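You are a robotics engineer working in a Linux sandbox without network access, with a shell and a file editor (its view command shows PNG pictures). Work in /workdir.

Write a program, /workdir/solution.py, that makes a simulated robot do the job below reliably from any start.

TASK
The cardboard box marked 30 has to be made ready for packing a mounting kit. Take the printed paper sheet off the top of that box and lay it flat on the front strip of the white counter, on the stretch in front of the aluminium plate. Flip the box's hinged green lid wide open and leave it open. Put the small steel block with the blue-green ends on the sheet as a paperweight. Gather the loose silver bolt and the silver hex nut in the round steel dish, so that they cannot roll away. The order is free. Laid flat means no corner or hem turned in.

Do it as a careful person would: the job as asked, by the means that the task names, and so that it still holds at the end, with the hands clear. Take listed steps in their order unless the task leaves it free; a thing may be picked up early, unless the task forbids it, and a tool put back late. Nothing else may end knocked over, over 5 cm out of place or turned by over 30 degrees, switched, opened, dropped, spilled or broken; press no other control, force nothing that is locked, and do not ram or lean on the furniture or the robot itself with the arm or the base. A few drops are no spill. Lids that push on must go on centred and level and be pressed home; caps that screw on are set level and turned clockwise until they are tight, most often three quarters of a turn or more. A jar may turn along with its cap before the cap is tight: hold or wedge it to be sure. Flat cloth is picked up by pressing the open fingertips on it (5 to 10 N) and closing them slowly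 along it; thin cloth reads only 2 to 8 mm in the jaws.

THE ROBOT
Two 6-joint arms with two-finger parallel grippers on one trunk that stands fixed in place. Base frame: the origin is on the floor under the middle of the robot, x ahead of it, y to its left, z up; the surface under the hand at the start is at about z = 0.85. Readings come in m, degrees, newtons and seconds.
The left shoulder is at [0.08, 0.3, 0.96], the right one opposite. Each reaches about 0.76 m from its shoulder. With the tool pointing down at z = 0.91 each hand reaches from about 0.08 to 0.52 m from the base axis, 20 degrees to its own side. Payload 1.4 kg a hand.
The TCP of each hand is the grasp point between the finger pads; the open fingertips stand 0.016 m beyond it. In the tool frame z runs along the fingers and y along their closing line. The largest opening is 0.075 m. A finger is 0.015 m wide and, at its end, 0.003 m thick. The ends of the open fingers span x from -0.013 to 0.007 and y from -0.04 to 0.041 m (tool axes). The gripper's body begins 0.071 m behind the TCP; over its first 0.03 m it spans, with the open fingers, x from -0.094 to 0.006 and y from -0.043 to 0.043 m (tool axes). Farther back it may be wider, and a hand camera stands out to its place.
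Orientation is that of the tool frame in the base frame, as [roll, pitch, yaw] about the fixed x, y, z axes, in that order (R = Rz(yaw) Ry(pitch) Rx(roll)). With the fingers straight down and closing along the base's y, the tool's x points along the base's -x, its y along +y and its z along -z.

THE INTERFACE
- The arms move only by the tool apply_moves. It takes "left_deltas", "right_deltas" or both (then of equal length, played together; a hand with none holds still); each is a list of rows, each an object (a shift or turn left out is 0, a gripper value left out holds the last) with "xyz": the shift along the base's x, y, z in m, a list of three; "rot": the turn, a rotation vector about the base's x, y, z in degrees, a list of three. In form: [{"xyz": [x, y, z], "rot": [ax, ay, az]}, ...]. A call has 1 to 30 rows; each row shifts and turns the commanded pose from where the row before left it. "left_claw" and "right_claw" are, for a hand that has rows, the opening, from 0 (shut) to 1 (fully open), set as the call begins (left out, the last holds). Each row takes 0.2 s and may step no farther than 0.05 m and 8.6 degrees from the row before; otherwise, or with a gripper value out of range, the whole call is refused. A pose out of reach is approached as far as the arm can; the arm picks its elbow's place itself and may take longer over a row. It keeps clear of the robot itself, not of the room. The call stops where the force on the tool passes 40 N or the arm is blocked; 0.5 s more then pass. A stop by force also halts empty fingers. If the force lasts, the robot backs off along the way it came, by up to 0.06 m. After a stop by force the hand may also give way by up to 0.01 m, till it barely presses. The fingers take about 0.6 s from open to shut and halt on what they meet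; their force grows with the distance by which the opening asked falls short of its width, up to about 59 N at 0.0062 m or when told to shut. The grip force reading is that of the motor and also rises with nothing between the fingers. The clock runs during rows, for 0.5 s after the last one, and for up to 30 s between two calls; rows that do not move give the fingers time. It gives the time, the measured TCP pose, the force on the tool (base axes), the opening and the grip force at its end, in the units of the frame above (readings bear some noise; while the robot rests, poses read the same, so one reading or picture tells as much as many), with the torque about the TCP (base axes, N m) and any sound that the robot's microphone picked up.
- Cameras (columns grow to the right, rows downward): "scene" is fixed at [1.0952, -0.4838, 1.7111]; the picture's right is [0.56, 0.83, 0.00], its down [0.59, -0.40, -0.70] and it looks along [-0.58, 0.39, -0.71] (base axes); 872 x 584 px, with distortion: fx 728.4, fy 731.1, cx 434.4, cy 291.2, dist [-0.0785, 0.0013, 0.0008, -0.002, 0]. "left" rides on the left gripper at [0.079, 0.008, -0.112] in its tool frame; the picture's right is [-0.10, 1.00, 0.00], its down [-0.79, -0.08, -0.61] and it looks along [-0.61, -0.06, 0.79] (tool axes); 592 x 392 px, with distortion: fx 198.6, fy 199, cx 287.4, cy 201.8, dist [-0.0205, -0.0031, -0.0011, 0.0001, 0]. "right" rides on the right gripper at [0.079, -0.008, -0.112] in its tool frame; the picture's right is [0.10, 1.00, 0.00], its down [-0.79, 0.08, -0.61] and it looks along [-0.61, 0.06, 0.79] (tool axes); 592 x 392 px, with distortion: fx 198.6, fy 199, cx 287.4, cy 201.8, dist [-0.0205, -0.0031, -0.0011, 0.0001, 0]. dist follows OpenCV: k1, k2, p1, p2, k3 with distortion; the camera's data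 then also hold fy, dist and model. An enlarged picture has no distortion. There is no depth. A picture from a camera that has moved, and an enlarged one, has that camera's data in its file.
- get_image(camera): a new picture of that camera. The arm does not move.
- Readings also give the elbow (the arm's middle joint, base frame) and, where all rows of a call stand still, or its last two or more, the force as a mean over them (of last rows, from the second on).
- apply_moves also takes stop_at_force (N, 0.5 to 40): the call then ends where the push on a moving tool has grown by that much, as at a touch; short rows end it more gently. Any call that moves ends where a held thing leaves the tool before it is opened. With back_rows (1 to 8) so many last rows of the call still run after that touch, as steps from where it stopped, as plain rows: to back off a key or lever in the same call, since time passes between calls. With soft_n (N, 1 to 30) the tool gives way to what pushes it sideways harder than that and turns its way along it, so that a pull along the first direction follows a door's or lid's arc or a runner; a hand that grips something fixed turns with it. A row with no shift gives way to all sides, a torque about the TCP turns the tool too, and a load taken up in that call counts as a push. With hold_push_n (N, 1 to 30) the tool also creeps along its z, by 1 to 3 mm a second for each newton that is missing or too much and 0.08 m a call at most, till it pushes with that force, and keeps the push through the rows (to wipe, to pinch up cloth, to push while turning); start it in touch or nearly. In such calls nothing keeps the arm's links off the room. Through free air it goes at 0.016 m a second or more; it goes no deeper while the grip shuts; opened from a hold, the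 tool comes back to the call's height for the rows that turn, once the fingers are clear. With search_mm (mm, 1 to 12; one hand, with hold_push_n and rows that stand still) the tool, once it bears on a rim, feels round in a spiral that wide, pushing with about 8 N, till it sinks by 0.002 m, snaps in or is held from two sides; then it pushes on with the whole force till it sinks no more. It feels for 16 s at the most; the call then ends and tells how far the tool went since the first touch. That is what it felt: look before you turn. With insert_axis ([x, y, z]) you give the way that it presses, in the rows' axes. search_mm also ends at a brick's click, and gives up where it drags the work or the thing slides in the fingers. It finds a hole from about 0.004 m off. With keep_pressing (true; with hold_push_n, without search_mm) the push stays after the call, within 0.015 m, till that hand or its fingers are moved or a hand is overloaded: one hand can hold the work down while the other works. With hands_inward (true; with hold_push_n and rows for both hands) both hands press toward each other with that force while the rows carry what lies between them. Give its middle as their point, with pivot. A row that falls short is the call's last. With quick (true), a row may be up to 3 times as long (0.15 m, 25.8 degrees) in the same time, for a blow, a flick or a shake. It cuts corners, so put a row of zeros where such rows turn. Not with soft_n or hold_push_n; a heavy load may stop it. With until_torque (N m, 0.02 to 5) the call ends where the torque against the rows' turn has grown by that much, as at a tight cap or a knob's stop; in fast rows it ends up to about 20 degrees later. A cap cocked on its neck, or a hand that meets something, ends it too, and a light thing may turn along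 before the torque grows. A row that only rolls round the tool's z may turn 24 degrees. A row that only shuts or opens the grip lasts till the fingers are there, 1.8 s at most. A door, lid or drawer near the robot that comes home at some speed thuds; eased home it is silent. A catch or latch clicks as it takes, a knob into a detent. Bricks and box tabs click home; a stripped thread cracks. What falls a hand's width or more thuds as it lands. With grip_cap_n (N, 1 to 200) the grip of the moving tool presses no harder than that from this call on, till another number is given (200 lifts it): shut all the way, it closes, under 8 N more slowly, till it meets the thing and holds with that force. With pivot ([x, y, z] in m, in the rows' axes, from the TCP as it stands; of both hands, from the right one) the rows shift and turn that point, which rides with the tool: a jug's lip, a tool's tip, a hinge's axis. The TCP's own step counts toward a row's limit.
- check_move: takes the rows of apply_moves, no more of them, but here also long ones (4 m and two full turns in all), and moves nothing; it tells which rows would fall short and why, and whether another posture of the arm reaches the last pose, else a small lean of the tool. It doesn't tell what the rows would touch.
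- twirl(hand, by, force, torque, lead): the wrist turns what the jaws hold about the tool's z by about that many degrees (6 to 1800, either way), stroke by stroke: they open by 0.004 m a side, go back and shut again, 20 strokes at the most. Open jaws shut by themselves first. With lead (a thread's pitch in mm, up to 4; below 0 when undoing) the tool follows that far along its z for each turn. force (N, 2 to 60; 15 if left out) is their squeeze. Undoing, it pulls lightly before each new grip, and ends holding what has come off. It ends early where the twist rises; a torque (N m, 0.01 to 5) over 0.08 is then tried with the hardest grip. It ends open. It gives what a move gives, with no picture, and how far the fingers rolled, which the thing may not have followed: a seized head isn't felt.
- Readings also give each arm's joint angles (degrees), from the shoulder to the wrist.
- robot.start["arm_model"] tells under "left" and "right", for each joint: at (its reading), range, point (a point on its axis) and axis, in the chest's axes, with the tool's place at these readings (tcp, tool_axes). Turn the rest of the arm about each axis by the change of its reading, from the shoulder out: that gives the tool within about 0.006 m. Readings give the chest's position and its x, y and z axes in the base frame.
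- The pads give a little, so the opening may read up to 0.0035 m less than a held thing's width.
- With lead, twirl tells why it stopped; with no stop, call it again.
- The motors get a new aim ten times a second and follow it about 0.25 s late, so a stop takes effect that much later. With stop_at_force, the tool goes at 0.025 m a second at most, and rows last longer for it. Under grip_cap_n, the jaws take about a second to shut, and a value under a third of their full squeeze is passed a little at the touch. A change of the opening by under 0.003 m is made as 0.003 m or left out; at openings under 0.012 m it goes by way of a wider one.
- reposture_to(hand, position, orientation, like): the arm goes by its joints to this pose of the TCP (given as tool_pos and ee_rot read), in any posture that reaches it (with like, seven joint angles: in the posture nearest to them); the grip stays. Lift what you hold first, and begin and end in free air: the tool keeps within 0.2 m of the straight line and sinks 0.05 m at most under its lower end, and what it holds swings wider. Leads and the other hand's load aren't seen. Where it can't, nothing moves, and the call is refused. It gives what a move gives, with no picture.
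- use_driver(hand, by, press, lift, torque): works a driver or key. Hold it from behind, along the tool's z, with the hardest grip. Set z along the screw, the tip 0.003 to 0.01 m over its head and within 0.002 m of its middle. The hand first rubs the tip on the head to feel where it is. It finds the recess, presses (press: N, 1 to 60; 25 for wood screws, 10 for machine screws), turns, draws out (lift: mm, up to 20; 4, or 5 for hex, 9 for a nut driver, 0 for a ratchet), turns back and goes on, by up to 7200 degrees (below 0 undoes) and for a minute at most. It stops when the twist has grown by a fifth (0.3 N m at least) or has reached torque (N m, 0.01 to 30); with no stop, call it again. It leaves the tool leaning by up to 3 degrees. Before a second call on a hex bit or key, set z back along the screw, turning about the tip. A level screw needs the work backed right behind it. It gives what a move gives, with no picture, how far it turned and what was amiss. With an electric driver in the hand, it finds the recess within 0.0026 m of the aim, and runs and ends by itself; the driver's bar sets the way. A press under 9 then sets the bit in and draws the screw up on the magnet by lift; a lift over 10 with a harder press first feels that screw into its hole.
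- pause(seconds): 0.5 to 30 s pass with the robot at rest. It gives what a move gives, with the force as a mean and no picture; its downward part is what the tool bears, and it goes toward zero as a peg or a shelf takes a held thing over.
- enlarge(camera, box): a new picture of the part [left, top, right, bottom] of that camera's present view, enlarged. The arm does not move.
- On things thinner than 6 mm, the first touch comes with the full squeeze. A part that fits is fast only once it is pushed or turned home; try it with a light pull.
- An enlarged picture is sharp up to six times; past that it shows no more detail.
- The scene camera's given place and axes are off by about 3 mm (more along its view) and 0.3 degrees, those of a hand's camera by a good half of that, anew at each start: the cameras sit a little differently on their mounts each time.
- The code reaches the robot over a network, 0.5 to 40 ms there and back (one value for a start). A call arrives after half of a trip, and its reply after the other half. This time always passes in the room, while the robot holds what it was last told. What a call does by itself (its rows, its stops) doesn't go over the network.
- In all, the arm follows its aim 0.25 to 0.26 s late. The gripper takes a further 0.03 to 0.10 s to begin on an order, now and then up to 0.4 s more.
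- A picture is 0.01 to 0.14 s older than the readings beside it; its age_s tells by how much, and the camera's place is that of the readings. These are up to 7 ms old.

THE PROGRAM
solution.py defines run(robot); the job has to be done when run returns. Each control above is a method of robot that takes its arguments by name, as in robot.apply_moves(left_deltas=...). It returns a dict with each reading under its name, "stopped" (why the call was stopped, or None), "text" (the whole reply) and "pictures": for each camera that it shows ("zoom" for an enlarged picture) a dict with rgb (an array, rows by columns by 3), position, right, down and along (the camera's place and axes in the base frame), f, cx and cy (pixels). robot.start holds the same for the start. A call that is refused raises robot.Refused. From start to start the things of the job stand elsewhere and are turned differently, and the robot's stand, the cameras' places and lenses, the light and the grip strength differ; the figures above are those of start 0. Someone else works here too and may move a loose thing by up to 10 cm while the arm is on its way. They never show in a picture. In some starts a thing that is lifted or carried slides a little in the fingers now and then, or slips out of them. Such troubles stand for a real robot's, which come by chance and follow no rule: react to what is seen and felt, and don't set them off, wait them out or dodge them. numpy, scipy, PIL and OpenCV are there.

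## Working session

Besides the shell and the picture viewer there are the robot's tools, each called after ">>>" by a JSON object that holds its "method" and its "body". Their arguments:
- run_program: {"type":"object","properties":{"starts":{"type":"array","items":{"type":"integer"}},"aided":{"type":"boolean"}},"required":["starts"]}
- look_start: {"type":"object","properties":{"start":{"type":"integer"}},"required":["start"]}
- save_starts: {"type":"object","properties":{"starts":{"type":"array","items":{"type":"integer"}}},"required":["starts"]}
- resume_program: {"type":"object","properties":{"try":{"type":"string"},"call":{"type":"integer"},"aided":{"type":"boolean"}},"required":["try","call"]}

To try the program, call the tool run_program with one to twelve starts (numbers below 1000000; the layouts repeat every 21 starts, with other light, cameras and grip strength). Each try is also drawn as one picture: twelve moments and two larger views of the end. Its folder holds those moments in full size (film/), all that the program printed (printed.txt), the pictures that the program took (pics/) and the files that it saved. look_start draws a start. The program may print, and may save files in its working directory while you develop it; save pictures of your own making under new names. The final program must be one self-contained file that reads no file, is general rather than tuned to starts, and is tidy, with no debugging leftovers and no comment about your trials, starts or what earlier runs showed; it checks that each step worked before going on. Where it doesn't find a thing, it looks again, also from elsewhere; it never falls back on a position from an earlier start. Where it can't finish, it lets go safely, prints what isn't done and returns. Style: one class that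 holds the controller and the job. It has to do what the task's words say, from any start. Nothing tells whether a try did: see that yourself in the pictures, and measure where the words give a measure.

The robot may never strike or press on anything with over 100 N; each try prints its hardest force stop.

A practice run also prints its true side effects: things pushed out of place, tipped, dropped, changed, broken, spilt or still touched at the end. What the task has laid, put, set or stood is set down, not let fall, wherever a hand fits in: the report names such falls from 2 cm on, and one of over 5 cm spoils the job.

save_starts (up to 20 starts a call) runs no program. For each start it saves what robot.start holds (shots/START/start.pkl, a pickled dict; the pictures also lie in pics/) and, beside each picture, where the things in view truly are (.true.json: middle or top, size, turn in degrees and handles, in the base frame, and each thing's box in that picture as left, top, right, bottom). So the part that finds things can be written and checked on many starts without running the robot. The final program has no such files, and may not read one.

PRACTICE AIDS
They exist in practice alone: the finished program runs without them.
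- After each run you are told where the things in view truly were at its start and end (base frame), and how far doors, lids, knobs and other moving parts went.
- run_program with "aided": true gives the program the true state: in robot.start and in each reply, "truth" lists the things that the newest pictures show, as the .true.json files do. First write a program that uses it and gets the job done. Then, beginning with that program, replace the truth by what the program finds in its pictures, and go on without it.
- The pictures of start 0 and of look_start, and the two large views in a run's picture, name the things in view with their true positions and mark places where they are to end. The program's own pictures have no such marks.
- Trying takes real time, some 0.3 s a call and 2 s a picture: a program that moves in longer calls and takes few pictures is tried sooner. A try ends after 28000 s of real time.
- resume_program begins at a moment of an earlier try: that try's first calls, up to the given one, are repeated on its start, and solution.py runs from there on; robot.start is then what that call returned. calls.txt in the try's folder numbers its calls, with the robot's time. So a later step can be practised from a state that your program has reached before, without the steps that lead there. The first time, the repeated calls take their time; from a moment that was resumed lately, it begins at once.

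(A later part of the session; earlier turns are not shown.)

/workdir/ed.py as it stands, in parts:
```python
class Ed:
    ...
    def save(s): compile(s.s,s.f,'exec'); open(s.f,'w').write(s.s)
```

>>> {"method": "run_program", "body": {"starts": [161,162,163,165,166,168,171,173,193,199]}}

```text
start 161: the program ran to its end; ended at 317 s after 239 calls; force stops 0; side effects: none; picture: runs/079_start161/film.png
truly, at the start (base frame, m): printed paper sheet middle [0.645, 0.045, 0.918], its own corners [[0.591, 0.128, 0.918], [0.592, -0.037, 0.92], [0.699, -0.037, 0.918], [0.698, 0.128, 0.919]], 100% lying open; counter front strip top [0.405, 0.07, 0.85], turned -90.0 degrees; white cardboard box lid middle [0.641, 0.045, 0.916], turned to -0.0 degrees (shut 0.0, open 165.0); small sample block middle [0.49, 0.172, 0.859], turned 48.0 degrees; bolt middle [0.481, -0.162, 0.859], turned 76.0 degrees; parts dish top [0.467, -0.303, 0.864], turned -165.0 degrees; nut middle [0.449, -0.091, 0.854], turned -60.0 degrees; steel parts dish middle [0.467, -0.303, 0.871], turned -165.0 degrees; dark laptop ctrl key middle [0.668, 0.31, 0.868], slid to -0.0 (shut 0.0, open 0.002); dark laptop alt key middle [0.668, 0.327, 0.868], slid to -0.0 (shut 0.0, open 0.002); dark laptop left key middle [0.669, 0.292, 0.868], slid to -0.0 (shut 0.0, open 0.002); dark laptop up key middle [0.67, 0.274, 0.868], slid to -0.0 (shut 0.0, open 0.002); dark laptop down key middle [0.67, 0.256, 0.868], slid to -0.0 (shut 0.0, open 0.002); dark laptop right key middle [0.671, 0.238, 0.868], slid to -0.0 (shut 0.0, open 0.002); dark laptop space key middle [0.665, 0.388, 0.868], slid to -0.0 (shut 0.0, open 0.002); dark laptop slash key middle [0.687, 0.306, 0.868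], slid to -0.0 (shut 0.0, open 0.002)
truly, at the end (base frame, m): printed paper sheet middle [0.423, 0.017, 0.85], its own corners [[0.367, 0.098, 0.85], [0.372, -0.067, 0.852], [0.479, -0.064, 0.85], [0.474, 0.101, 0.851]], 100% lying open; counter front strip top [0.405, 0.07, 0.85], turned -90.0 degrees; white cardboard box lid middle [0.769, 0.047, 0.935], turned to 165.0 degrees (shut 0.0, open 165.0); small sample block middle [0.419, 0.024, 0.86], turned 27.0 degrees; bolt middle [0.48, -0.297, 0.873], turned 107.0 degrees; parts dish top [0.467, -0.303, 0.864], turned -165.0 degrees; nut middle [0.437, -0.303, 0.868], turned -84.0 degrees; steel parts dish middle [0.467, -0.303, 0.871], turned -165.0 degrees; grey laptop network plug middle [0.595, -0.527, 0.862], turned 1.0 degrees; demo flyer middle [0.385, -0.73, 0.85], its own corners [[0.3, -0.827, 0.85], [0.448, -0.842, 0.85], [0.47, -0.633, 0.85], [0.322, -0.618, 0.85]], 100% lying open; dark laptop space key middle [0.665, 0.388, 0.868], slid to -0.0 (shut 0.0, open 0.002); dark laptop alt key middle [0.668, 0.327, 0.868], slid to -0.0 (shut 0.0, open 0.002); suction tool middle [0.67, -0.192, 1.026], turned 87.0 degrees; dark laptop ctrl key middle [0.668, 0.31, 0.868], slid to -0.0 (shut 0.0, open 0.002); grey laptop ctrl key middle [0.622, -0.562, 0.873], slid to -0.0 (shut 0.0, open 0.002); dark laptop alt key middle [0.663, 0.448, 0.868], slid to -0.0 (shut 0.0, open 0.002)
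truly, parts that move: white cardboard box lid turns from 0 (shut) to 165 (open) degrees: -0 at the start, -0 to 165 on the way, 165 at the end; dark laptop ctrl key slides from 0 (shut) to 2 (open) mm: -0 at the start, -0 to -0 on the way, -0 at the end; dark laptop alt key slides from 0 (shut) to 2 (open) mm: -0 at the start, -0 to -0 on the way, -0 at the end; dark laptop left key slides from 0 (shut) to 2 (open) mm: -0 at the start, -0 to -0 on the way, -0 at the end; dark laptop up key slides from 0 (shut) to 2 (open) mm: -0 at the start, -0 to -0 on the way, -0 at the end; dark laptop down key slides from 0 (shut) to 2 (open) mm: -0 at the start, -0 to -0 on the way, -0 at the end; dark laptop right key slides from 0 (shut) to 2 (open) mm: -0 at the start, -0 to -0 on the way, -0 at the end; dark laptop space key slides from 0 (shut) to 2 (open) mm: -0 at the start, -0 to -0 on the way, -0 at the end
Starting a step afresh: the bolt is not where it was.
The job is done.

start 162: the program ran to its end; ended at 303 s after 232 calls; force stops 0; side effects: none; picture: runs/079_start162/film.png
truly, at the start (base frame, m): printed paper sheet middle [0.645, 0.045, 0.918], its own corners [[0.591, 0.128, 0.918], [0.592, -0.037, 0.92], [0.699, -0.037, 0.918], [0.698, 0.128, 0.919]], 100% lying open; counter front strip top [0.405, 0.07, 0.85], turned -90.0 degrees; white cardboard box lid middle [0.641, 0.045, 0.916], turned to -0.0 degrees (shut 0.0, open 165.0); small sample block middle [0.502, 0.347, 0.859], turned 76.0 degrees; bolt middle [0.421, -0.118, 0.859], turned -152.0 degrees; parts dish top [0.383, -0.31, 0.864], turned -10.0 degrees; nut middle [0.493, 0.009, 0.854], turned 148.0 degrees; steel parts dish middle [0.383, -0.31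, 0.871], turned -10.0 degrees; grey laptop network plug middle [0.595, -0.527, 0.862], turned 1.0 degrees; suction tool middle [0.67, -0.192, 1.026], turned 87.0 degrees; dark laptop ctrl key middle [0.668, 0.31, 0.868], slid to -0.0 (shut 0.0, open 0.002); dark laptop alt key middle [0.668, 0.327, 0.868], slid to -0.0 (shut 0.0, open 0.002); dark laptop left key middle [0.669, 0.292, 0.868], slid to -0.0 (shut 0.0, open 0.002); dark laptop up key middle [0.67, 0.274, 0.868], slid to -0.0 (shut 0.0, open 0.002); dark laptop down key middle [0.67, 0.256, 0.868], slid to -0.0 (shut 0.0, open 0.002); dark laptop right key middle [0.671, 0.238, 0.868], slid to -0.0 (shut 0.0, open 0.002)
truly, at the end (base frame, m): printed paper sheet middle [0.423, 0.008, 0.85], its own corners [[0.364, 0.086, 0.85], [0.375, -0.078, 0.852], [0.482, -0.071, 0.85], [0.471, 0.093, 0.851]], 100% lying open; counter front strip top [0.405, 0.07, 0.85], turned -90.0 degrees; white cardboard box lid middle [0.769, 0.047, 0.935], turned to 165.0 degrees (shut 0.0, open 165.0); small sample block middle [0.419, 0.001, 0.86], turned 33.0 degrees; bolt middle [0.362, -0.354, 0.872], turned 158.0 degrees; parts dish top [0.383, -0.31, 0.864], turned -10.0 degrees; nut middle [0.383, -0.311, 0.868], turned 112.0 degrees; steel parts dish middle [0.383, -0.31, 0.871], turned -10.0 degrees; grey laptop network plug middle [0.595, -0.527, 0.862], turned 1.0 degrees; demo flyer middle [0.385, -0.73, 0.85], its own corners [[0.3, -0.827, 0.85], [0.448, -0.842, 0.85], [0.47, -0.633, 0.85], [0.322, -0.618, 0.85]], 100% lying open; dark laptop space key middle [0.665, 0.388, 0.868], slid to -0.0 (shut 0.0, open 0.002); dark laptop alt key middle [0.668, 0.327, 0.868], slid to -0.0 (shut 0.0, open 0.002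); dark laptop alt key middle [0.663, 0.448, 0.868], slid to -0.0 (shut 0.0, open 0.002); dark laptop ctrl key middle [0.668, 0.31, 0.868], slid to -0.0 (shut 0.0, open 0.002); grey laptop ctrl key middle [0.622, -0.562, 0.873], slid to -0.0 (shut 0.0, open 0.002); suction tool middle [0.67, -0.192, 1.026], turned 87.0 degrees
truly, parts that move: white cardboard box lid turns from 0 (shut) to 165 (open) degrees: -0 at the start, -0 to 165 on the way, 165 at the end; dark laptop ctrl key slides from 0 (shut) to 2 (open) mm: -0 at the start, -0 to -0 on the way, -0 at the end; dark laptop alt key slides from 0 (shut) to 2 (open) mm: -0 at the start, -0 to -0 on the way, -0 at the end; dark laptop left key slides from 0 (shut) to 2 (open) mm: -0 at the start, -0 to -0 on the way, -0 at the end; dark laptop up key slides from 0 (shut) to 2 (open) mm: -0 at the start, -0 to -0 on the way, -0 at the end; dark laptop down key slides from 0 (shut) to 2 (open) mm: -0 at the start, -0 to -0 on the way, -0 at the end; dark laptop right key slides from 0 (shut) to 2 (open) mm: -0 at the start, -0 to -0 on the way, -0 at the end; grey laptop ctrl key slides from 0 (shut) to 2 (open) mm: -0 at the start, -0 to -0 on the way, -0 at the end
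Starting a step afresh: the right hand was stopped (stopped in row 2 (right hand): the held thing left the tool; the commanded pose is now the measured one).
The job is done.

start 163: the program ran to its end; ended at 301 s after 236 calls; force stops 0; side effects: none; picture: runs/079_start163/film.png
truly, at the start (base frame, m): printed paper sheet middle [0.695, 0.095, 0.918], its own corners [[0.641, 0.178, 0.918], [0.642, 0.013, 0.92], [0.749, 0.013, 0.918], [0.748, 0.178, 0.919]], 100% lying open; counter front strip top [0.455, 0.12, 0.85], turned -90.0 degrees; white cardboard box lid middle [0.691, 0.095, 0.916], turned to -0.0 degrees (shut 0.0, open 165.0); small sample block middle [0.404, 0.205, 0.859], turned 131.0 degrees; bolt middle [0.572, -0.017, 0.859], turned -56.0 degrees; parts dish top [0.458, -0.279, 0.864], turned 105.0 degrees; nut middle [0.462, 0.057, 0.854], turned 0.0 degrees; steel parts dish middle [0.458, -0.279, 0.871], turned 105.0 degrees; dark laptop down key middle [0.72, 0.306, 0.868], slid to -0.0 (shut 0.0, open 0.002); dark laptop up key middle [0.72, 0.324, 0.868], slid to -0.0 (shut 0.0, open 0.002); dark laptop right key middle [0.721, 0.288, 0.868], slid to -0.0 (shut 0.0, open 0.002); dark laptop left key middle [0.719, 0.342, 0.868], slid to -0.0 (shut 0.0, open 0.002); dark laptop ctrl key middle [0.718, 0.36, 0.868], slid to -0.0 (shut 0.0, open 0.002); dark laptop alt key middle [0.718, 0.377, 0.868], slid to -0.0 (shut 0.0, open 0.002); dark laptop shift key middle [0.738, 0.322, 0.868], slid to -0.0 (shut 0.0, open 0.002); dark laptop end key middle [0.74, 0.289, 0.868], slid to -0.0 (shut 0.0, open 0.002)
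truly, at the end (base frame, m): printed paper sheet middle [0.477, 0.064, 0.85], its own corners [[0.42, 0.145, 0.85], [0.428, -0.02, 0.852], [0.535, -0.016, 0.85], [0.527, 0.149, 0.851]], 100% lying open; counter front strip top [0.455, 0.12, 0.85], turned -90.0 degrees; white cardboard box lid middle [0.819, 0.097, 0.935], turned to 165.0 degrees (shut 0.0, open 165.0); small sample block middle [0.48, 0.06, 0.86], turned 117.0 degrees; bolt middle [0.481, -0.279, 0.873], turned -79.0 degrees; parts dish top [0.458, -0.279, 0.864], turned 106.0 degrees; nut middle [0.44, -0.281, 0.868], turned -55.0 degrees; steel parts dish middle [0.458, -0.279, 0.871], turned 106.0 degrees; demo flyer middle [0.435, -0.68, 0.85], its own corners [[0.35, -0.777, 0.85], [0.498, -0.792, 0.85], [0.52, -0.583, 0.85], [0.372, -0.568, 0.85]], 100% lying open; grey laptop network plug middle [0.645, -0.477, 0.862], turned 1.0 degrees
truly, parts that move: white cardboard box lid turns from 0 (shut) to 165 (open) degrees: -0 at the start, -0 to 165 on the way, 165 at the end; dark laptop down key slides from 0 (shut) to 2 (open) mm: -0 at the start, -0 to -0 on the way, -0 at the end; dark laptop up key slides from 0 (shut) to 2 (open) mm: -0 at the start, -0 to -0 on the way, -0 at the end; dark laptop right key slides from 0 (shut) to 2 (open) mm: -0 at the start, -0 to -0 on the way, -0 at the end; dark laptop left key slides from 0 (shut) to 2 (open) mm: -0 at the start, -0 to -0 on the way, -0 at the end; dark laptop ctrl key slides from 0 (shut) to 2 (open) mm: -0 at the start, -0 to -0 on the way, -0 at the end; dark laptop alt key slides from 0 (shut) to 2 (open) mm: -0 at the start, -0 to -0 on the way, -0 at the end; dark laptop shift key slides from 0 (shut) to 2 (open) mm: -0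 at the start, -0 to -0 on the way, -0 at the end
The job is done.

start 165: the program ran to its end; ended at 301 s after 234 calls; force stops 0; side effects: none; picture: runs/079_start165/film.png
truly, at the start (base frame, m): printed paper sheet middle [0.695, 0.095, 0.918], its own corners [[0.641, 0.178, 0.918], [0.642, 0.013, 0.92], [0.749, 0.013, 0.918], [0.748, 0.178, 0.919]], 100% lying open; counter front strip top [0.455, 0.12, 0.85], turned -90.0 degrees; white cardboard box lid middle [0.691, 0.095, 0.916], turned to -0.0 degrees (shut 0.0, open 165.0); small sample block middle [0.404, 0.212, 0.859], turned -23.0 degrees; bolt middle [0.576, -0.224, 0.859], turned -163.0 degrees; parts dish top [0.425, -0.202, 0.864], turned 119.0 degrees; nut middle [0.511, -0.035, 0.854], turned -155.0 degrees; steel parts dish middle [0.425, -0.202, 0.871], turned 119.0 degrees; dark laptop down key middle [0.72, 0.306, 0.868], slid to -0.0 (shut 0.0, open 0.002); dark laptop up key middle [0.72, 0.324, 0.868], slid to -0.0 (shut 0.0, open 0.002); dark laptop right key middle [0.721, 0.288, 0.868], slid to -0.0 (shut 0.0, open 0.002); dark laptop left key middle [0.719, 0.342, 0.868], slid to -0.0 (shut 0.0, open 0.002); dark laptop ctrl key middle [0.718, 0.36, 0.868], slid to -0.0 (shut 0.0, open 0.002); dark laptop alt key middle [0.718, 0.377, 0.868], slid to -0.0 (shut 0.0, open 0.002); dark laptop shift key middle [0.738, 0.322, 0.868], slid to -0.0 (shut 0.0, open 0.002); dark laptop end key middle [0.74, 0.289, 0.868], slid to -0.0 (shut 0.0, open 0.002)
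truly, at the end (base frame, m): printed paper sheet middle [0.475, 0.064, 0.85], its own corners [[0.423, 0.148, 0.85], [0.42, -0.017, 0.852], [0.527, -0.019, 0.85], [0.53, 0.146, 0.851]], 100% lying open; counter front strip top [0.455, 0.12, 0.85], turned -90.0 degrees; white cardboard box lid middle [0.819, 0.096, 0.935], turned to 165.0 degrees (shut 0.0, open 165.0); small sample block middle [0.467, 0.076, 0.86], turned -37.0 degrees; bolt middle [0.424, -0.22, 0.873], turned -154.0 degrees; parts dish top [0.425, -0.202, 0.864], turned 119.0 degrees; nut middle [0.427, -0.18, 0.868], turned -163.0 degrees; steel parts dish middle [0.425, -0.202, 0.871], turned 119.0 degrees; demo flyer middle [0.435, -0.68, 0.85], its own corners [[0.35, -0.777, 0.85], [0.498, -0.792, 0.85], [0.52, -0.583, 0.85], [0.372, -0.568, 0.85]], 100% lying open; grey laptop network plug middle [0.645, -0.477, 0.862], turned 1.0 degrees
truly, parts that move: white cardboard box lid turns from 0 (shut) to 165 (open) degrees: -0 at the start, -0 to 165 on the way, 165 at the end; dark laptop down key slides from 0 (shut) to 2 (open) mm: -0 at the start, -0 to -0 on the way, -0 at the end; dark laptop up key slides from 0 (shut) to 2 (open) mm: -0 at the start, -0 to -0 on the way, -0 at the end; dark laptop right key slides from 0 (shut) to 2 (open) mm: -0 at the start, -0 to -0 on the way, -0 at the end; dark laptop left key slides from 0 (shut) to 2 (open) mm: -0 at the start, -0 to -0 on the way, -0 at the end; dark laptop ctrl key slides from 0 (shut) to 2 (open) mm: -0 at the start, -0 to -0 on the way, -0 at the end; dark laptop alt key slides from 0 (shut) to 2 (open) mm: -0 at the start, -0 to -0 on the way, -0 at the end; dark laptop shift key slides from 0 (shut) to 2 (open) mm: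 -0 at the start, -0 to -0 on the way, -0 at the end
The job is done.

start 166: the program ran to its end; ended at 306 s after 242 calls; force stops 0; side effects: none; picture: runs/079_start166/film.png
truly, at the start (base frame, m): printed paper sheet middle [0.645, 0.045, 0.918], its own corners [[0.591, 0.128, 0.918], [0.592, -0.037, 0.92], [0.699, -0.037, 0.918], [0.698, 0.128, 0.919]], 100% lying open; counter front strip top [0.405, 0.07, 0.85], turned -90.0 degrees; white cardboard box lid middle [0.641, 0.045, 0.916], turned to -0.0 degrees (shut 0.0, open 165.0); small sample block middle [0.419, 0.254, 0.859], turned 62.0 degrees; bolt middle [0.492, -0.275, 0.859], turned -32.0 degrees; parts dish top [0.453, -0.151, 0.864], turned 96.0 degrees; nut middle [0.448, -0.031, 0.854], turned 44.0 degrees; steel parts dish middle [0.453, -0.151, 0.871], turned 96.0 degrees; grey laptop network plug middle [0.595, -0.527, 0.862], turned 1.0 degrees; suction tool middle [0.67, -0.192, 1.026], turned 87.0 degrees; grey laptop ctrl key middle [0.622, -0.562, 0.873], slid to -0.0 (shut 0.0, open 0.002); grey laptop fn key middle [0.622, -0.582, 0.873], slid to -0.0 (shut 0.0, open 0.002); grey laptop shift key middle [0.64, -0.571, 0.873], slid to -0.0 (shut 0.0, open 0.002); dark laptop ctrl key middle [0.668, 0.31, 0.868], slid to -0.0 (shut 0.0, open 0.002); dark laptop alt key middle [0.668, 0.327, 0.868], slid to -0.0 (shut 0.0, open 0.002); dark laptop left key middle [0.669, 0.292, 0.868], slid to -0.0 (shut 0.0, open 0.002)
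truly, at the end (base frame, m): printed paper sheet middle [0.426, 0.023, 0.85], its own corners [[0.366, 0.102, 0.85], [0.378, -0.063, 0.852], [0.485, -0.055, 0.85], [0.473, 0.11, 0.851]], 100% lying open; counter front strip top [0.405, 0.07, 0.85], turned -90.0 degrees; white cardboard box lid middle [0.765, 0.047, 0.934], turned to 165.0 degrees (shut 0.0, open 165.0); small sample block middle [0.427, 0.023, 0.86], turned 33.0 degrees; bolt middle [0.446, -0.163, 0.873], turned -14.0 degrees; parts dish top [0.453, -0.151, 0.864], turned 96.0 degrees; nut middle [0.451, -0.136, 0.868], turned 58.0 degrees; steel parts dish middle [0.453, -0.151, 0.871], turned 96.0 degrees; grey laptop network plug middle [0.595, -0.527, 0.862], turned 1.0 degrees; demo flyer middle [0.385, -0.73, 0.85], its own corners [[0.3, -0.827, 0.85], [0.448, -0.842, 0.85], [0.47, -0.633, 0.85], [0.322, -0.618, 0.85]], 100% lying open; dark laptop space key middle [0.665, 0.388, 0.868], slid to -0.0 (shut 0.0, open 0.002); dark laptop alt key middle [0.668, 0.327, 0.868], slid to -0.0 (shut 0.0, open 0.002); dark laptop ctrl key middle [0.668, 0.31, 0.868], slid to -0.0 (shut 0.0, open 0.002); dark laptop alt key middle [0.663, 0.448, 0.868], slid to -0.0 (shut 0.0, open 0.002); dark laptop left key middle [0.669, 0.292, 0.868], slid to -0.0 (shut 0.0, open 0.002); suction tool middle [0.67, -0.192, 1.026], turned 87.0 degrees
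truly, parts that move: white cardboard box lid turns from 0 (shut) to 165 (open) degrees: -0 at the start, -0 to 165 on the way, 165 at the end; grey laptop ctrl key slides from 0 (shut) to 2 (open) mm: -0 at the start, -0 to -0 on the way, -0 at the end; grey laptop fn key slides from 0 (shut) to 2 (open) mm: -0 at the start, -0 to -0 on the way, -0 at the end; grey laptop shift key slides from 0 (shut) to 2 (open) mm: -0 at the start, -0 to -0 on the way, -0 at the end; dark laptop ctrl key slides from 0 (shut) to 2 (open) mm: -0 at the start, -0 to -0 on the way, -0 at the end; dark laptop alt key slides from 0 (shut) to 2 (open) mm: -0 at the start, -0 to -0 on the way, -0 at the end; dark laptop left key slides from 0 (shut) to 2 (open) mm: -0 at the start, -0 to -0 on the way, -0 at the end; grey laptop caps key slides from 0 (shut) to 2 (open) mm: -0 at the start, -0 to -0 on the way, -0 at the end
The job is done.

start 168: the program ran to its end; ended at 312 s after 241 calls; force stops 0; side effects: none; picture: runs/079_start168/film.png
truly, at the start (base frame, m): printed paper sheet middle [0.645, 0.045, 0.918], its own corners [[0.591, 0.128, 0.918], [0.592, -0.037, 0.92], [0.699, -0.037, 0.918], [0.698, 0.128, 0.919]], 100% lying open; counter front strip top [0.405, 0.07, 0.85], turned -90.0 degrees; white cardboard box lid middle [0.641, 0.045, 0.916], turned to -0.0 degrees (shut 0.0, open 165.0); small sample block middle [0.428, 0.288, 0.859], turned -81.0 degrees; bolt middle [0.521, -0.231, 0.859], turned 53.0 degrees; parts dish top [0.351, -0.146, 0.864], turned -12.0 degrees; nut middle [0.509, 0.024, 0.854], turned 159.0 degrees; steel parts dish middle [0.351, -0.146, 0.871], turned -12.0 degrees; dark laptop ctrl key middle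 [0.668, 0.31, 0.868], slid to -0.0 (shut 0.0, open 0.002); dark laptop alt key middle [0.668, 0.327, 0.868], slid to -0.0 (shut 0.0, open 0.002); dark laptop left key middle [0.669, 0.292, 0.868], slid to -0.0 (shut 0.0, open 0.002); dark laptop up key middle [0.67, 0.274, 0.868], slid to -0.0 (shut 0.0, open 0.002); dark laptop down key middle [0.67, 0.256, 0.868], slid to -0.0 (shut 0.0, open 0.002); dark laptop right key middle [0.671, 0.238, 0.868], slid to -0.0 (shut 0.0, open 0.002); dark laptop space key middle [0.665, 0.388, 0.868], slid to -0.0 (shut 0.0, open 0.002); dark laptop slash key middle [0.687, 0.306, 0.868], slid to -0.0 (shut 0.0, open 0.002)
truly, at the end (base frame, m): printed paper sheet middle [0.424, 0.024, 0.85], its own corners [[0.378, 0.111, 0.85], [0.364, -0.054, 0.852], [0.471, -0.063, 0.85], [0.484, 0.102, 0.851]], 100% lying open; counter front strip top [0.405, 0.07, 0.85], turned -90.0 degrees; white cardboard box lid middle [0.767, 0.047, 0.935], turned to 165.0 degrees (shut 0.0, open 165.0); small sample block middle [0.421, 0.025, 0.86], turned -115.0 degrees; bolt middle [0.368, -0.149, 0.873], turned 73.0 degrees; parts dish top [0.351, -0.146, 0.864], turned -12.0 degrees; nut middle [0.339, -0.14, 0.868], turned 141.0 degrees; steel parts dish middle [0.351, -0.146, 0.871], turned -12.0 degrees; grey laptop network plug middle [0.595, -0.527, 0.862], turned 1.0 degrees; dark laptop space key middle [0.665, 0.388, 0.868], slid to -0.0 (shut 0.0, open 0.002); demo flyer middle [0.385, -0.73, 0.85], its own corners [[0.3, -0.827, 0.85], [0.448, -0.842, 0.85], [0.47, -0.633, 0.85], [0.322, -0.618, 0.85]], 100% lying open; dark laptop alt key middle [0.668, 0.327, 0.868], slid to -0.0 (shut 0.0, open 0.002); dark laptop ctrl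 key middle [0.668, 0.31, 0.868], slid to -0.0 (shut 0.0, open 0.002); dark laptop alt key middle [0.663, 0.448, 0.868], slid to -0.0 (shut 0.0, open 0.002); suction tool middle [0.67, -0.192, 1.026], turned 87.0 degrees; dark laptop left key middle [0.669, 0.292, 0.868], slid to -0.0 (shut 0.0, open 0.002)
truly, parts that move: white cardboard box lid turns from 0 (shut) to 165 (open) degrees: -0 at the start, -0 to 165 on the way, 165 at the end; dark laptop ctrl key slides from 0 (shut) to 2 (open) mm: -0 at the start, -0 to -0 on the way, -0 at the end; dark laptop alt key slides from 0 (shut) to 2 (open) mm: -0 at the start, -0 to -0 on the way, -0 at the end; dark laptop left key slides from 0 (shut) to 2 (open) mm: -0 at the start, -0 to -0 on the way, -0 at the end; dark laptop up key slides from 0 (shut) to 2 (open) mm: -0 at the start, -0 to -0 on the way, -0 at the end; dark laptop down key slides from 0 (shut) to 2 (open) mm: -0 at the start, -0 to -0 on the way, -0 at the end; dark laptop right key slides from 0 (shut) to 2 (open) mm: -0 at the start, -0 to -0 on the way, -0 at the end; dark laptop space key slides from 0 (shut) to 2 (open) mm: -0 at the start, -0 to -0 on the way, -0 at the end
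The job is done.

start 171: the program ran to its end; ended at 332 s after 265 calls; force stops 0; side effects: none; picture: runs/079_start171/film.png
truly, at the start (base frame, m): printed paper sheet middle [0.645, 0.045, 0.918], its own corners [[0.591, 0.128, 0.918], [0.592, -0.037, 0.92], [0.699, -0.037, 0.918], [0.698, 0.128, 0.919]], 100% lying open; counter front strip top [0.405, 0.07, 0.85], turned -90.0 degrees; white cardboard box lid middle [0.641, 0.045, 0.916], turned to -0.0 degrees (shut 0.0, open 165.0); small sample block middle [0.378, 0.216, 0.859], turned -42.0 degrees; bolt middle [0.521, -0.194, 0.859], turned 98.0 degrees; parts dish top [0.355, -0.207, 0.864], turned -71.0 degrees; nut middle [0.536, 0.037, 0.854], turned 74.0 degrees; steel parts dish middle [0.355, -0.207, 0.871], turned -71.0 degrees; grey laptop network plug middle [0.595, -0.527, 0.862], turned 1.0 degrees; suction tool middle [0.67, -0.192, 1.026], turned 87.0 degrees; dark laptop ctrl key middle [0.668, 0.31, 0.868], slid to -0.0 (shut 0.0, open 0.002); dark laptop left key middle [0.669, 0.292, 0.868], slid to -0.0 (shut 0.0, open 0.002); dark laptop alt key middle [0.668, 0.327, 0.868], slid to -0.0 (shut 0.0, open 0.002); dark laptop up key middle [0.67, 0.274, 0.868], slid to -0.0 (shut 0.0, open 0.002); dark laptop down key middle [0.67, 0.256, 0.868], slid to -0.0 (shut 0.0, open 0.002); dark laptop right key middle [0.671, 0.238, 0.868], slid to -0.0 (shut 0.0, open 0.002)
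truly, at the end (base frame, m): printed paper sheet middle [0.428, 0.012, 0.85], its own corners [[0.369, 0.091, 0.85], [0.379, -0.073, 0.852], [0.486, -0.067, 0.85], [0.476, 0.098, 0.851]], 100% lying open; counter front strip top [0.405, 0.07, 0.85], turned -90.0 degrees; white cardboard box lid middle [0.77, 0.045, 0.935], turned to 165.0 degrees (shut 0.0, open 165.0); small sample block middle [0.428, 0.001, 0.86], turned -64.0 degrees; bolt middle [0.369, -0.208, 0.873], turned 104.0 degrees; parts dish top [0.355, -0.207, 0.864], turned -71.0 degrees; nut middle [0.343, -0.208, 0.868], turned 77.0 degrees; steel parts dish middle [0.355, -0.207, 0.871], turned -71.0 degrees; grey laptop network plug middle [0.595, -0.527, 0.862], turned 1.0 degrees; demo flyer middle [0.385, -0.73, 0.85], its own corners [[0.3, -0.827, 0.85], [0.448, -0.842, 0.85], [0.47, -0.633, 0.85], [0.322, -0.618, 0.85]], 100% lying open; dark laptop space key middle [0.665, 0.388, 0.868], slid to -0.0 (shut 0.0, open 0.002); dark laptop alt key middle [0.668, 0.327, 0.868], slid to -0.0 (shut 0.0, open 0.002); dark laptop ctrl key middle [0.668, 0.31, 0.868], slid to -0.0 (shut 0.0, open 0.002); dark laptop alt key middle [0.663, 0.448, 0.868], slid to -0.0 (shut 0.0, open 0.002); suction tool middle [0.67, -0.192, 1.026], turned 87.0 degrees; grey laptop ctrl key middle [0.622, -0.562, 0.873], slid to -0.0 (shut 0.0, open 0.002)
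truly, parts that move: white cardboard box lid turns from 0 (shut) to 165 (open) degrees: -0 at the start, -0 to 165 on the way, 165 at the end; dark laptop ctrl key slides from 0 (shut) to 2 (open) mm: -0 at the start, -0 to -0 on the way, -0 at the end; dark laptop left key slides from 0 (shut) to 2 (open) mm: -0 at the start, -0 to -0 on the way, -0 at the end; dark laptop alt key slides from 0 (shut) to 2 (open) mm: -0 at the start, -0 to -0 on the way, -0 at the end; dark laptop up key slides from 0 (shut) to 2 (open) mm: -0 at the start, -0 to -0 on the way, -0 at the end; dark laptop down key slides from 0 (shut) to 2 (open) mm: -0 at the start, -0 to -0 on the way, -0 at the end; dark laptop right key slides from 0 (shut) to 2 (open) mm: -0 at the start, -0 to -0 on the way, -0 at the end; grey laptop ctrl key slides from 0 (shut) to 2 (open) mm: -0 at the start, -0 to -0 on the way, -0 at the end
The job is done.

start 173: the program ran to its end; ended at 314 s after 250 calls; force stops 0; side effects: none; picture: runs/079_start173/film.png
truly, at the start (base frame, m): printed paper sheet middle [0.695, 0.195, 0.918], its own corners [[0.641, 0.278, 0.918], [0.642, 0.113, 0.92], [0.749, 0.113, 0.918], [0.748, 0.278, 0.919]], 100% lying open; counter front strip top [0.455, 0.22, 0.85], turned -90.0 degrees; white cardboard box lid middle [0.691, 0.195, 0.916], turned to -0.0 degrees (shut 0.0, open 165.0); small sample block middle [0.386, 0.466, 0.859], turned -134.0 degrees; bolt middle [0.551, -0.058, 0.859], turned -2.0 degrees; parts dish top [0.409, -0.15, 0.864], turned -153.0 degrees; nut middle [0.416, 0.101, 0.854], turned 49.0 degrees; steel parts dish middle [0.409, -0.15, 0.871], turned -153.0 degrees; grey laptop network plug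 middle [0.645, -0.377, 0.862], turned 1.0 degrees; demo flyer middle [0.435, -0.58, 0.85], its own corners [[0.35, -0.677, 0.85], [0.498, -0.692, 0.85], [0.52, -0.483, 0.85], [0.372, -0.468, 0.85]], 100% lying open; grey laptop ctrl key middle [0.672, -0.412, 0.873], slid to -0.0 (shut 0.0, open 0.002); grey laptop fn key middle [0.672, -0.432, 0.873], slid to -0.0 (shut 0.0, open 0.002); right top drawer middle [0.539, -0.52, 0.708], slid to 0.0 (shut 0.0, open 0.42); grey laptop menu key middle [0.673, -0.45, 0.873], slid to -0.0 (shut 0.0, open 0.002); white cardboard box middle [0.696, 0.195, 0.886], turned -90.0 degrees; grey laptop shift key middle [0.69, -0.421, 0.873], slid to -0.0 (shut 0.0, open 0.002)
truly, at the end (base frame, m): printed paper sheet middle [0.483, 0.167, 0.85], its own corners [[0.427, 0.248, 0.85], [0.433, 0.083, 0.852], [0.54, 0.086, 0.85], [0.534, 0.251, 0.851]], 100% lying open; counter front strip top [0.455, 0.22, 0.85], turned -90.0 degrees; white cardboard box lid middle [0.817, 0.194, 0.935], turned to 165.0 degrees (shut 0.0, open 165.0); small sample block middle [0.482, 0.169, 0.86], turned -177.0 degrees; bolt middle [0.421, -0.168, 0.873], turned 10.0 degrees; parts dish top [0.409, -0.15, 0.864], turned -153.0 degrees; nut middle [0.406, -0.132, 0.868], turned 11.0 degrees; steel parts dish middle [0.409, -0.15, 0.871], turned -153.0 degrees; demo flyer middle [0.435, -0.58, 0.85], its own corners [[0.35, -0.677, 0.85], [0.498, -0.692, 0.85], [0.52, -0.483, 0.85], [0.372, -0.468, 0.85]], 100% lying open; grey laptop network plug middle [0.645, -0.377, 0.862], turned 1.0 degrees; grey laptop ctrl key middle [0.672, -0.412, 0.873], slid to -0.0 (shut 0.0, open 0.002); grey laptop fn key middle [0.672, -0.432, 0.873], slid to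 -0.0 (shut 0.0, open 0.002); grey laptop menu key middle [0.673, -0.45, 0.873], slid to -0.0 (shut 0.0, open 0.002); grey laptop alt key middle [0.673, -0.468, 0.873], slid to -0.0 (shut 0.0, open 0.002); right top drawer middle [0.539, -0.52, 0.708], slid to 0.0 (shut 0.0, open 0.42)
truly, parts that move: white cardboard box lid turns from 0 (shut) to 165 (open) degrees: -0 at the start, -0 to 165 on the way, 165 at the end; grey laptop ctrl key slides from 0 (shut) to 2 (open) mm: -0 at the start, -0 to -0 on the way, -0 at the end; grey laptop fn key slides from 0 (shut) to 2 (open) mm: -0 at the start, -0 to -0 on the way, -0 at the end; right top drawer slides from 0 (shut) to 420 (open) mm: 0 at the start, 0 to 0 on the way, 0 at the end; grey laptop menu key slides from 0 (shut) to 2 (open) mm: -0 at the start, -0 to -0 on the way, -0 at the end; grey laptop shift key slides from 0 (shut) to 2 (open) mm: -0 at the start, -0 to -0 on the way, -0 at the end; grey laptop alt key slides from 0 (shut) to 2 (open) mm: -0 at the start, -0 to -0 on the way, -0 at the end; grey laptop Z key slides from 0 (shut) to 2 (open) mm: -0 at the start, -0 to -0 on the way, -0 at the end
The job is done.

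start 193: the program ran to its end; ended at 366 s after 288 calls; force stops 0; side effects: none; picture: runs/079_start193/film.png
truly, at the start (base frame, m): printed paper sheet middle [0.695, 0.145, 0.918], its own corners [[0.641, 0.228, 0.918], [0.642, 0.063, 0.92], [0.749, 0.063, 0.918], [0.748, 0.228, 0.919]], 100% lying open; counter front strip top [0.455, 0.17, 0.85], turned -90.0 degrees; white cardboard box lid middle [0.691, 0.145, 0.916], turned to -0.0 degrees (shut 0.0, open 165.0); small sample block middle [0.56, 0.416, 0.859], turned -39.0 degrees; bolt middle [0.582, -0.058, 0.859], turned 21.0 degrees; parts dish top [0.411, -0.057, 0.864], turned -135.0 degrees; nut middle [0.437, 0.114, 0.854], turned -60.0 degrees; steel parts dish middle [0.411, -0.057, 0.871], turned -135.0 degrees; grey laptop network plug middle [0.645, -0.427, 0.862], turned 1.0 degrees; grey laptop ctrl key middle [0.672, -0.462, 0.873], slid to -0.0 (shut 0.0, open 0.002); dark laptop right key middle [0.721, 0.338, 0.868], slid to -0.0 (shut 0.0, open 0.002); dark laptop down key middle [0.72, 0.356, 0.868], slid to -0.0 (shut 0.0, open 0.002); grey laptop fn key middle [0.672, -0.482, 0.873], slid to -0.0 (shut 0.0, open 0.002); demo flyer middle [0.435, -0.63, 0.85], its own corners [[0.35, -0.727, 0.85], [0.498, -0.742, 0.85], [0.52, -0.533, 0.85], [0.372, -0.518, 0.85]], 100% lying open; dark laptop up key middle [0.72, 0.374, 0.868], slid to -0.0 (shut 0.0, open 0.002); dark laptop left key middle [0.719, 0.392, 0.868], slid to -0.0 (shut 0.0, open 0.002)
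truly, at the end (base frame, m): printed paper sheet middle [0.481, 0.124, 0.85], its own corners [[0.421, 0.201, 0.85], [0.435, 0.037, 0.852], [0.541, 0.046, 0.85], [0.527, 0.21, 0.851]], 100% lying open; counter front strip top [0.455, 0.17, 0.85], turned -90.0 degrees; white cardboard box lid middle [0.824, 0.148, 0.935], turned to 165.0 degrees (shut 0.0, open 165.0); small sample block middle [0.485, 0.129, 0.859], turned -76.0 degrees; bolt middle [0.415, -0.076, 0.873], turned 39.0 degrees; parts dish top [0.411, -0.057, 0.864], turned -135.0 degrees; nut middle [0.393, -0.046, 0.868], turned -81.0 degrees; demo flyer middle [0.435, -0.63, 0.85], its own corners [[0.35, -0.727, 0.85], [0.498, -0.742, 0.85], [0.52, -0.533, 0.85], [0.372, -0.518, 0.85]], 100% lying open; steel parts dish middle [0.411, -0.057, 0.871], turned -135.0 degrees; grey laptop network plug middle [0.645, -0.427, 0.862], turned 1.0 degrees; grey laptop ctrl key middle [0.672, -0.462, 0.873], slid to -0.0 (shut 0.0, open 0.002)
truly, parts that move: white cardboard box lid turns from 0 (shut) to 165 (open) degrees: -0 at the start, -0 to 165 on the way, 165 at the end; grey laptop ctrl key slides from 0 (shut) to 2 (open) mm: -0 at the start, -0 to -0 on the way, -0 at the end; dark laptop right key slides from 0 (shut) to 2 (open) mm: -0 at the start, -0 to -0 on the way, -0 at the end; dark laptop down key slides from 0 (shut) to 2 (open) mm: -0 at the start, -0 to -0 on the way, -0 at the end; grey laptop fn key slides from 0 (shut) to 2 (open) mm: -0 at the start, -0 to -0 on the way, -0 at the end; dark laptop up key slides from 0 (shut) to 2 (open) mm: -0 at the start, -0 to -0 on the way, -0 at the end; dark laptop left key slides from 0 (shut) to 2 (open) mm: -0 at the start, -0 to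 -0 on the way, -0 at the end; grey laptop shift key slides from 0 (shut) to 2 (open) mm: -0 at the start, -0 to -0 on the way, -0 at the end
Starting a step afresh: the nut is not between the fingers.
Starting a step afresh: the block is not where it was.
The job is done.

start 199: the program ran to its end; ended at 302 s after 232 calls; force stops 0; side effects: none; picture: runs/079_start199/film.png
truly, at the start (base frame, m): printed paper sheet middle [0.695, 0.145, 0.918], its own corners [[0.641, 0.228, 0.918], [0.642, 0.063, 0.92], [0.749, 0.063, 0.918], [0.748, 0.228, 0.919]], 100% lying open; counter front strip top [0.455, 0.17, 0.85], turned -90.0 degrees; white cardboard box lid middle [0.691, 0.145, 0.916], turned to -0.0 degrees (shut 0.0, open 165.0); small sample block middle [0.531, 0.505, 0.859], turned -89.0 degrees; bolt middle [0.59, -0.051, 0.859], turned -47.0 degrees; parts dish top [0.407, -0.05, 0.864], turned -70.0 degrees; nut middle [0.497, 0.126, 0.854], turned -106.0 degrees; steel parts dish middle [0.407, -0.05, 0.871], turned -70.0 degrees; grey laptop network plug middle [0.645, -0.427, 0.862], turned 1.0 degrees; grey laptop ctrl key middle [0.672, -0.462, 0.873], slid to -0.0 (shut 0.0, open 0.002); dark laptop right key middle [0.721, 0.338, 0.868], slid to -0.0 (shut 0.0, open 0.002); grey laptop fn key middle [0.672, -0.482, 0.873], slid to -0.0 (shut 0.0, open 0.002); dark laptop down key middle [0.72, 0.356, 0.868], slid to -0.0 (shut 0.0, open 0.002); demo flyer middle [0.435, -0.63, 0.85], its own corners [[0.35, -0.727, 0.85], [0.498, -0.742, 0.85], [0.52, -0.533, 0.85], [0.372, -0.518, 0.85]], 100% lying open; dark laptop up key middle [0.72, 0.374, 0.868], slid to -0.0 (shut 0.0, open 0.002); dark laptop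 left key middle [0.719, 0.392, 0.868], slid to -0.0 (shut 0.0, open 0.002)
truly, at the end (base frame, m): printed paper sheet middle [0.482, 0.121, 0.85], its own corners [[0.422, 0.2, 0.85], [0.434, 0.035, 0.852], [0.541, 0.043, 0.85], [0.529, 0.207, 0.851]], 100% lying open; counter front strip top [0.455, 0.17, 0.85], turned -90.0 degrees; white cardboard box lid middle [0.82, 0.149, 0.935], turned to 165.0 degrees (shut 0.0, open 165.0); small sample block middle [0.494, 0.112, 0.86], turned -135.0 degrees; bolt middle [0.431, -0.041, 0.873], turned -32.0 degrees; parts dish top [0.407, -0.05, 0.864], turned -70.0 degrees; nut middle [0.392, -0.066, 0.868], turned -132.0 degrees; demo flyer middle [0.435, -0.63, 0.85], its own corners [[0.35, -0.727, 0.85], [0.498, -0.742, 0.85], [0.52, -0.533, 0.85], [0.372, -0.518, 0.85]], 100% lying open; steel parts dish middle [0.407, -0.05, 0.871], turned -70.0 degrees; grey laptop network plug middle [0.645, -0.427, 0.862], turned 1.0 degrees; grey laptop ctrl key middle [0.672, -0.462, 0.873], slid to -0.0 (shut 0.0, open 0.002); grey laptop fn key middle [0.672, -0.482, 0.873], slid to -0.0 (shut 0.0, open 0.002)
truly, parts that move: white cardboard box lid turns from 0 (shut) to 165 (open) degrees: -0 at the start, -0 to 165 on the way, 165 at the end; grey laptop ctrl key slides from 0 (shut) to 2 (open) mm: -0 at the start, -0 to -0 on the way, -0 at the end; dark laptop right key slides from 0 (shut) to 2 (open) mm: -0 at the start, -0 to -0 on the way, -0 at the end; grey laptop fn key slides from 0 (shut) to 2 (open) mm: -0 at the start, -0 to -0 on the way, -0 at the end; dark laptop down key slides from 0 (shut) to 2 (open) mm: -0 at the start, -0 to -0 on the way, -0 at the end; dark laptop up key slides from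 0 (shut) to 2 (open) mm: -0 at the start, -0 to -0 on the way, -0 at the end; dark laptop left key slides from 0 (shut) to 2 (open) mm: -0 at the start, -0 to -0 on the way, -0 at the end; grey laptop shift key slides from 0 (shut) to 2 (open) mm: -0 at the start, -0 to -0 on the way, -0 at the end
The job is done.
```

View /workdir/runs/079_start162/film.png

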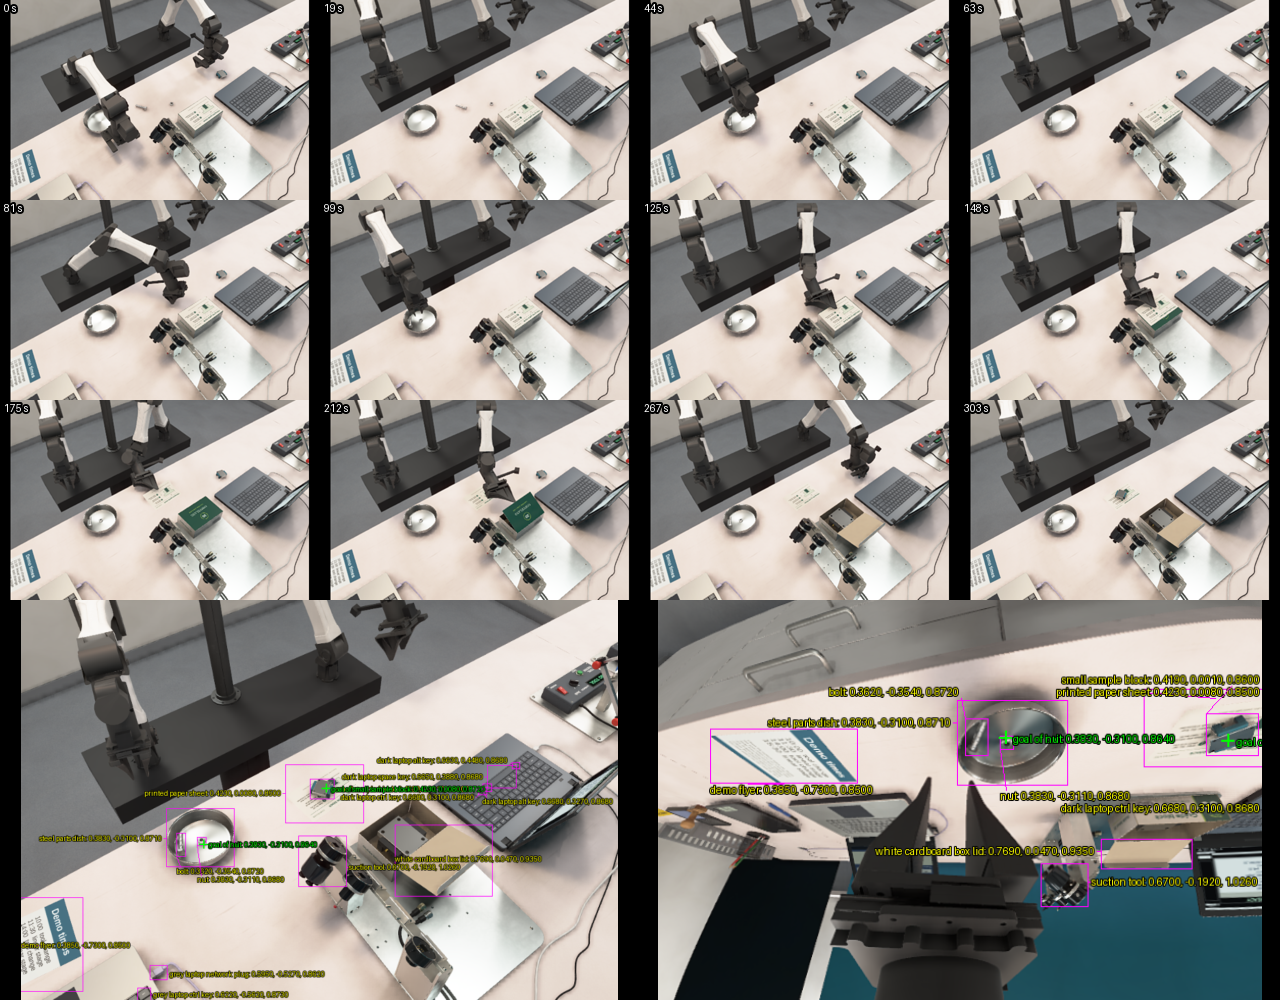

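```bash
cd /workdir && ls runs/079_start162 && cat runs/079_start162/printed.txt && sed -n 1,75p runs/079_start162/calls.txt | cut -c1-220
```

```text
calls.txt
film
film.png
pics
printed.txt
solution.py
Starting a step afresh: the right hand was stopped (stopped in row 2 (right hand): the held thing left the tool; the commanded pose is now the measured one).
The job is done.
1 1.0 s apply_moves
2 1.9 s apply_moves
3 6.2 s apply_moves
4 7.1 s apply_moves
5 8.1 s apply_moves
6 14.2 s apply_moves
7 14.2 s enlarge
8 16.7 s enlarge
9 18.4 s enlarge
10 18.5 s enlarge
11 18.6 s enlarge
12 18.7 s enlarge
13 18.8 s enlarge
14 19.4 s enlarge
15 20.0 s enlarge
16 20.6 s enlarge
17 27.5 s apply_moves
18 28.6 s apply_moves
19 28.6 s enlarge
20 30.2 s apply_moves
21 30.9 s apply_moves
22 31.6 s apply_moves
23 32.4 s apply_moves
24 33.1 s apply_moves
25 33.8 s apply_moves
26 33.8 s enlarge
27 35.3 s apply_moves
28 36.9 s apply_moves
29 38.4 s apply_moves
30 39.9 s apply_moves
31 42.9 s apply_moves
32 42.9 s enlarge
33 43.9 s apply_moves
34 45.4 s apply_moves
35 46.4 s apply_moves
36 47.3 s apply_moves
37 51.2 s apply_moves
38 51.2 s enlarge
39 51.3 s enlarge
40 51.6 s enlarge
41 52.2 s enlarge
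42 52.9 s enlarge
43 53.5 s enlarge
44 53.8 s enlarge
45 54.1 s enlarge
46 56.9 s apply_moves
47 56.9 s enlarge
48 58.1 s enlarge
49 59.9 s apply_moves
50 60.8 s apply_moves
51 62.9 s apply_moves
52 62.9 s enlarge
53 63.0 s enlarge
54 63.1 s enlarge
55 63.3 s enlarge
56 63.4 s enlarge
57 70.6 s apply_moves
58 71.9 s apply_moves
59 71.9 s enlarge
60 73.0 s apply_moves
61 73.8 s apply_moves
62 74.5 s apply_moves
63 75.2 s apply_moves
64 75.9 s apply_moves
65 76.6 s apply_moves
66 76.6 s enlarge
67 78.0 s apply_moves
68 79.5 s apply_moves
69 81.1 s apply_moves
70 82.6 s apply_moves
71 87.8 s apply_moves
72 87.8 s enlarge
73 88.8 s apply_moves
74 89.8 s apply_moves
75 90.7 s apply_moves
```

```bash
cd /workdir && ls runs/079_start161/film && python3 - <<'E'
from PIL import Image, ImageDraw
import glob
runs=sorted(glob.glob('runs/079_start*'))
W,H=436,292
im=Image.new('RGB',(W*4,H*3))
for i,r in enumerate(runs):
    fs=sorted(glob.glob(r+'/film/*'))
    fs=[f for f in fs if f.endswith(('png','jpg'))]
    sc=[f for f in fs if 'end' not in f.split('/')[-1]]
    p=Image.open(sc[-1]).convert('RGB')
    w,h=p.size
    p=p.crop((int(.15*w),int(.25*h),int(.85*w),int(.95*h))).resize((W,H))
    ImageDraw.Draw(p).text((4,4),r.split('_')[-1],fill=(255,255,0))
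    im.paste(p,((i%4)*W,(i//4)*H))
im.save('tmp/ends079.png')
E
```

```text
00_0s.png
01_24s.png
02_47s.png
03_70s.png
04_90s.png
05_107s.png
06_128s.png
07_151s.png
08_181s.png
09_235s.png
10_279s.png
11_317s.png
```

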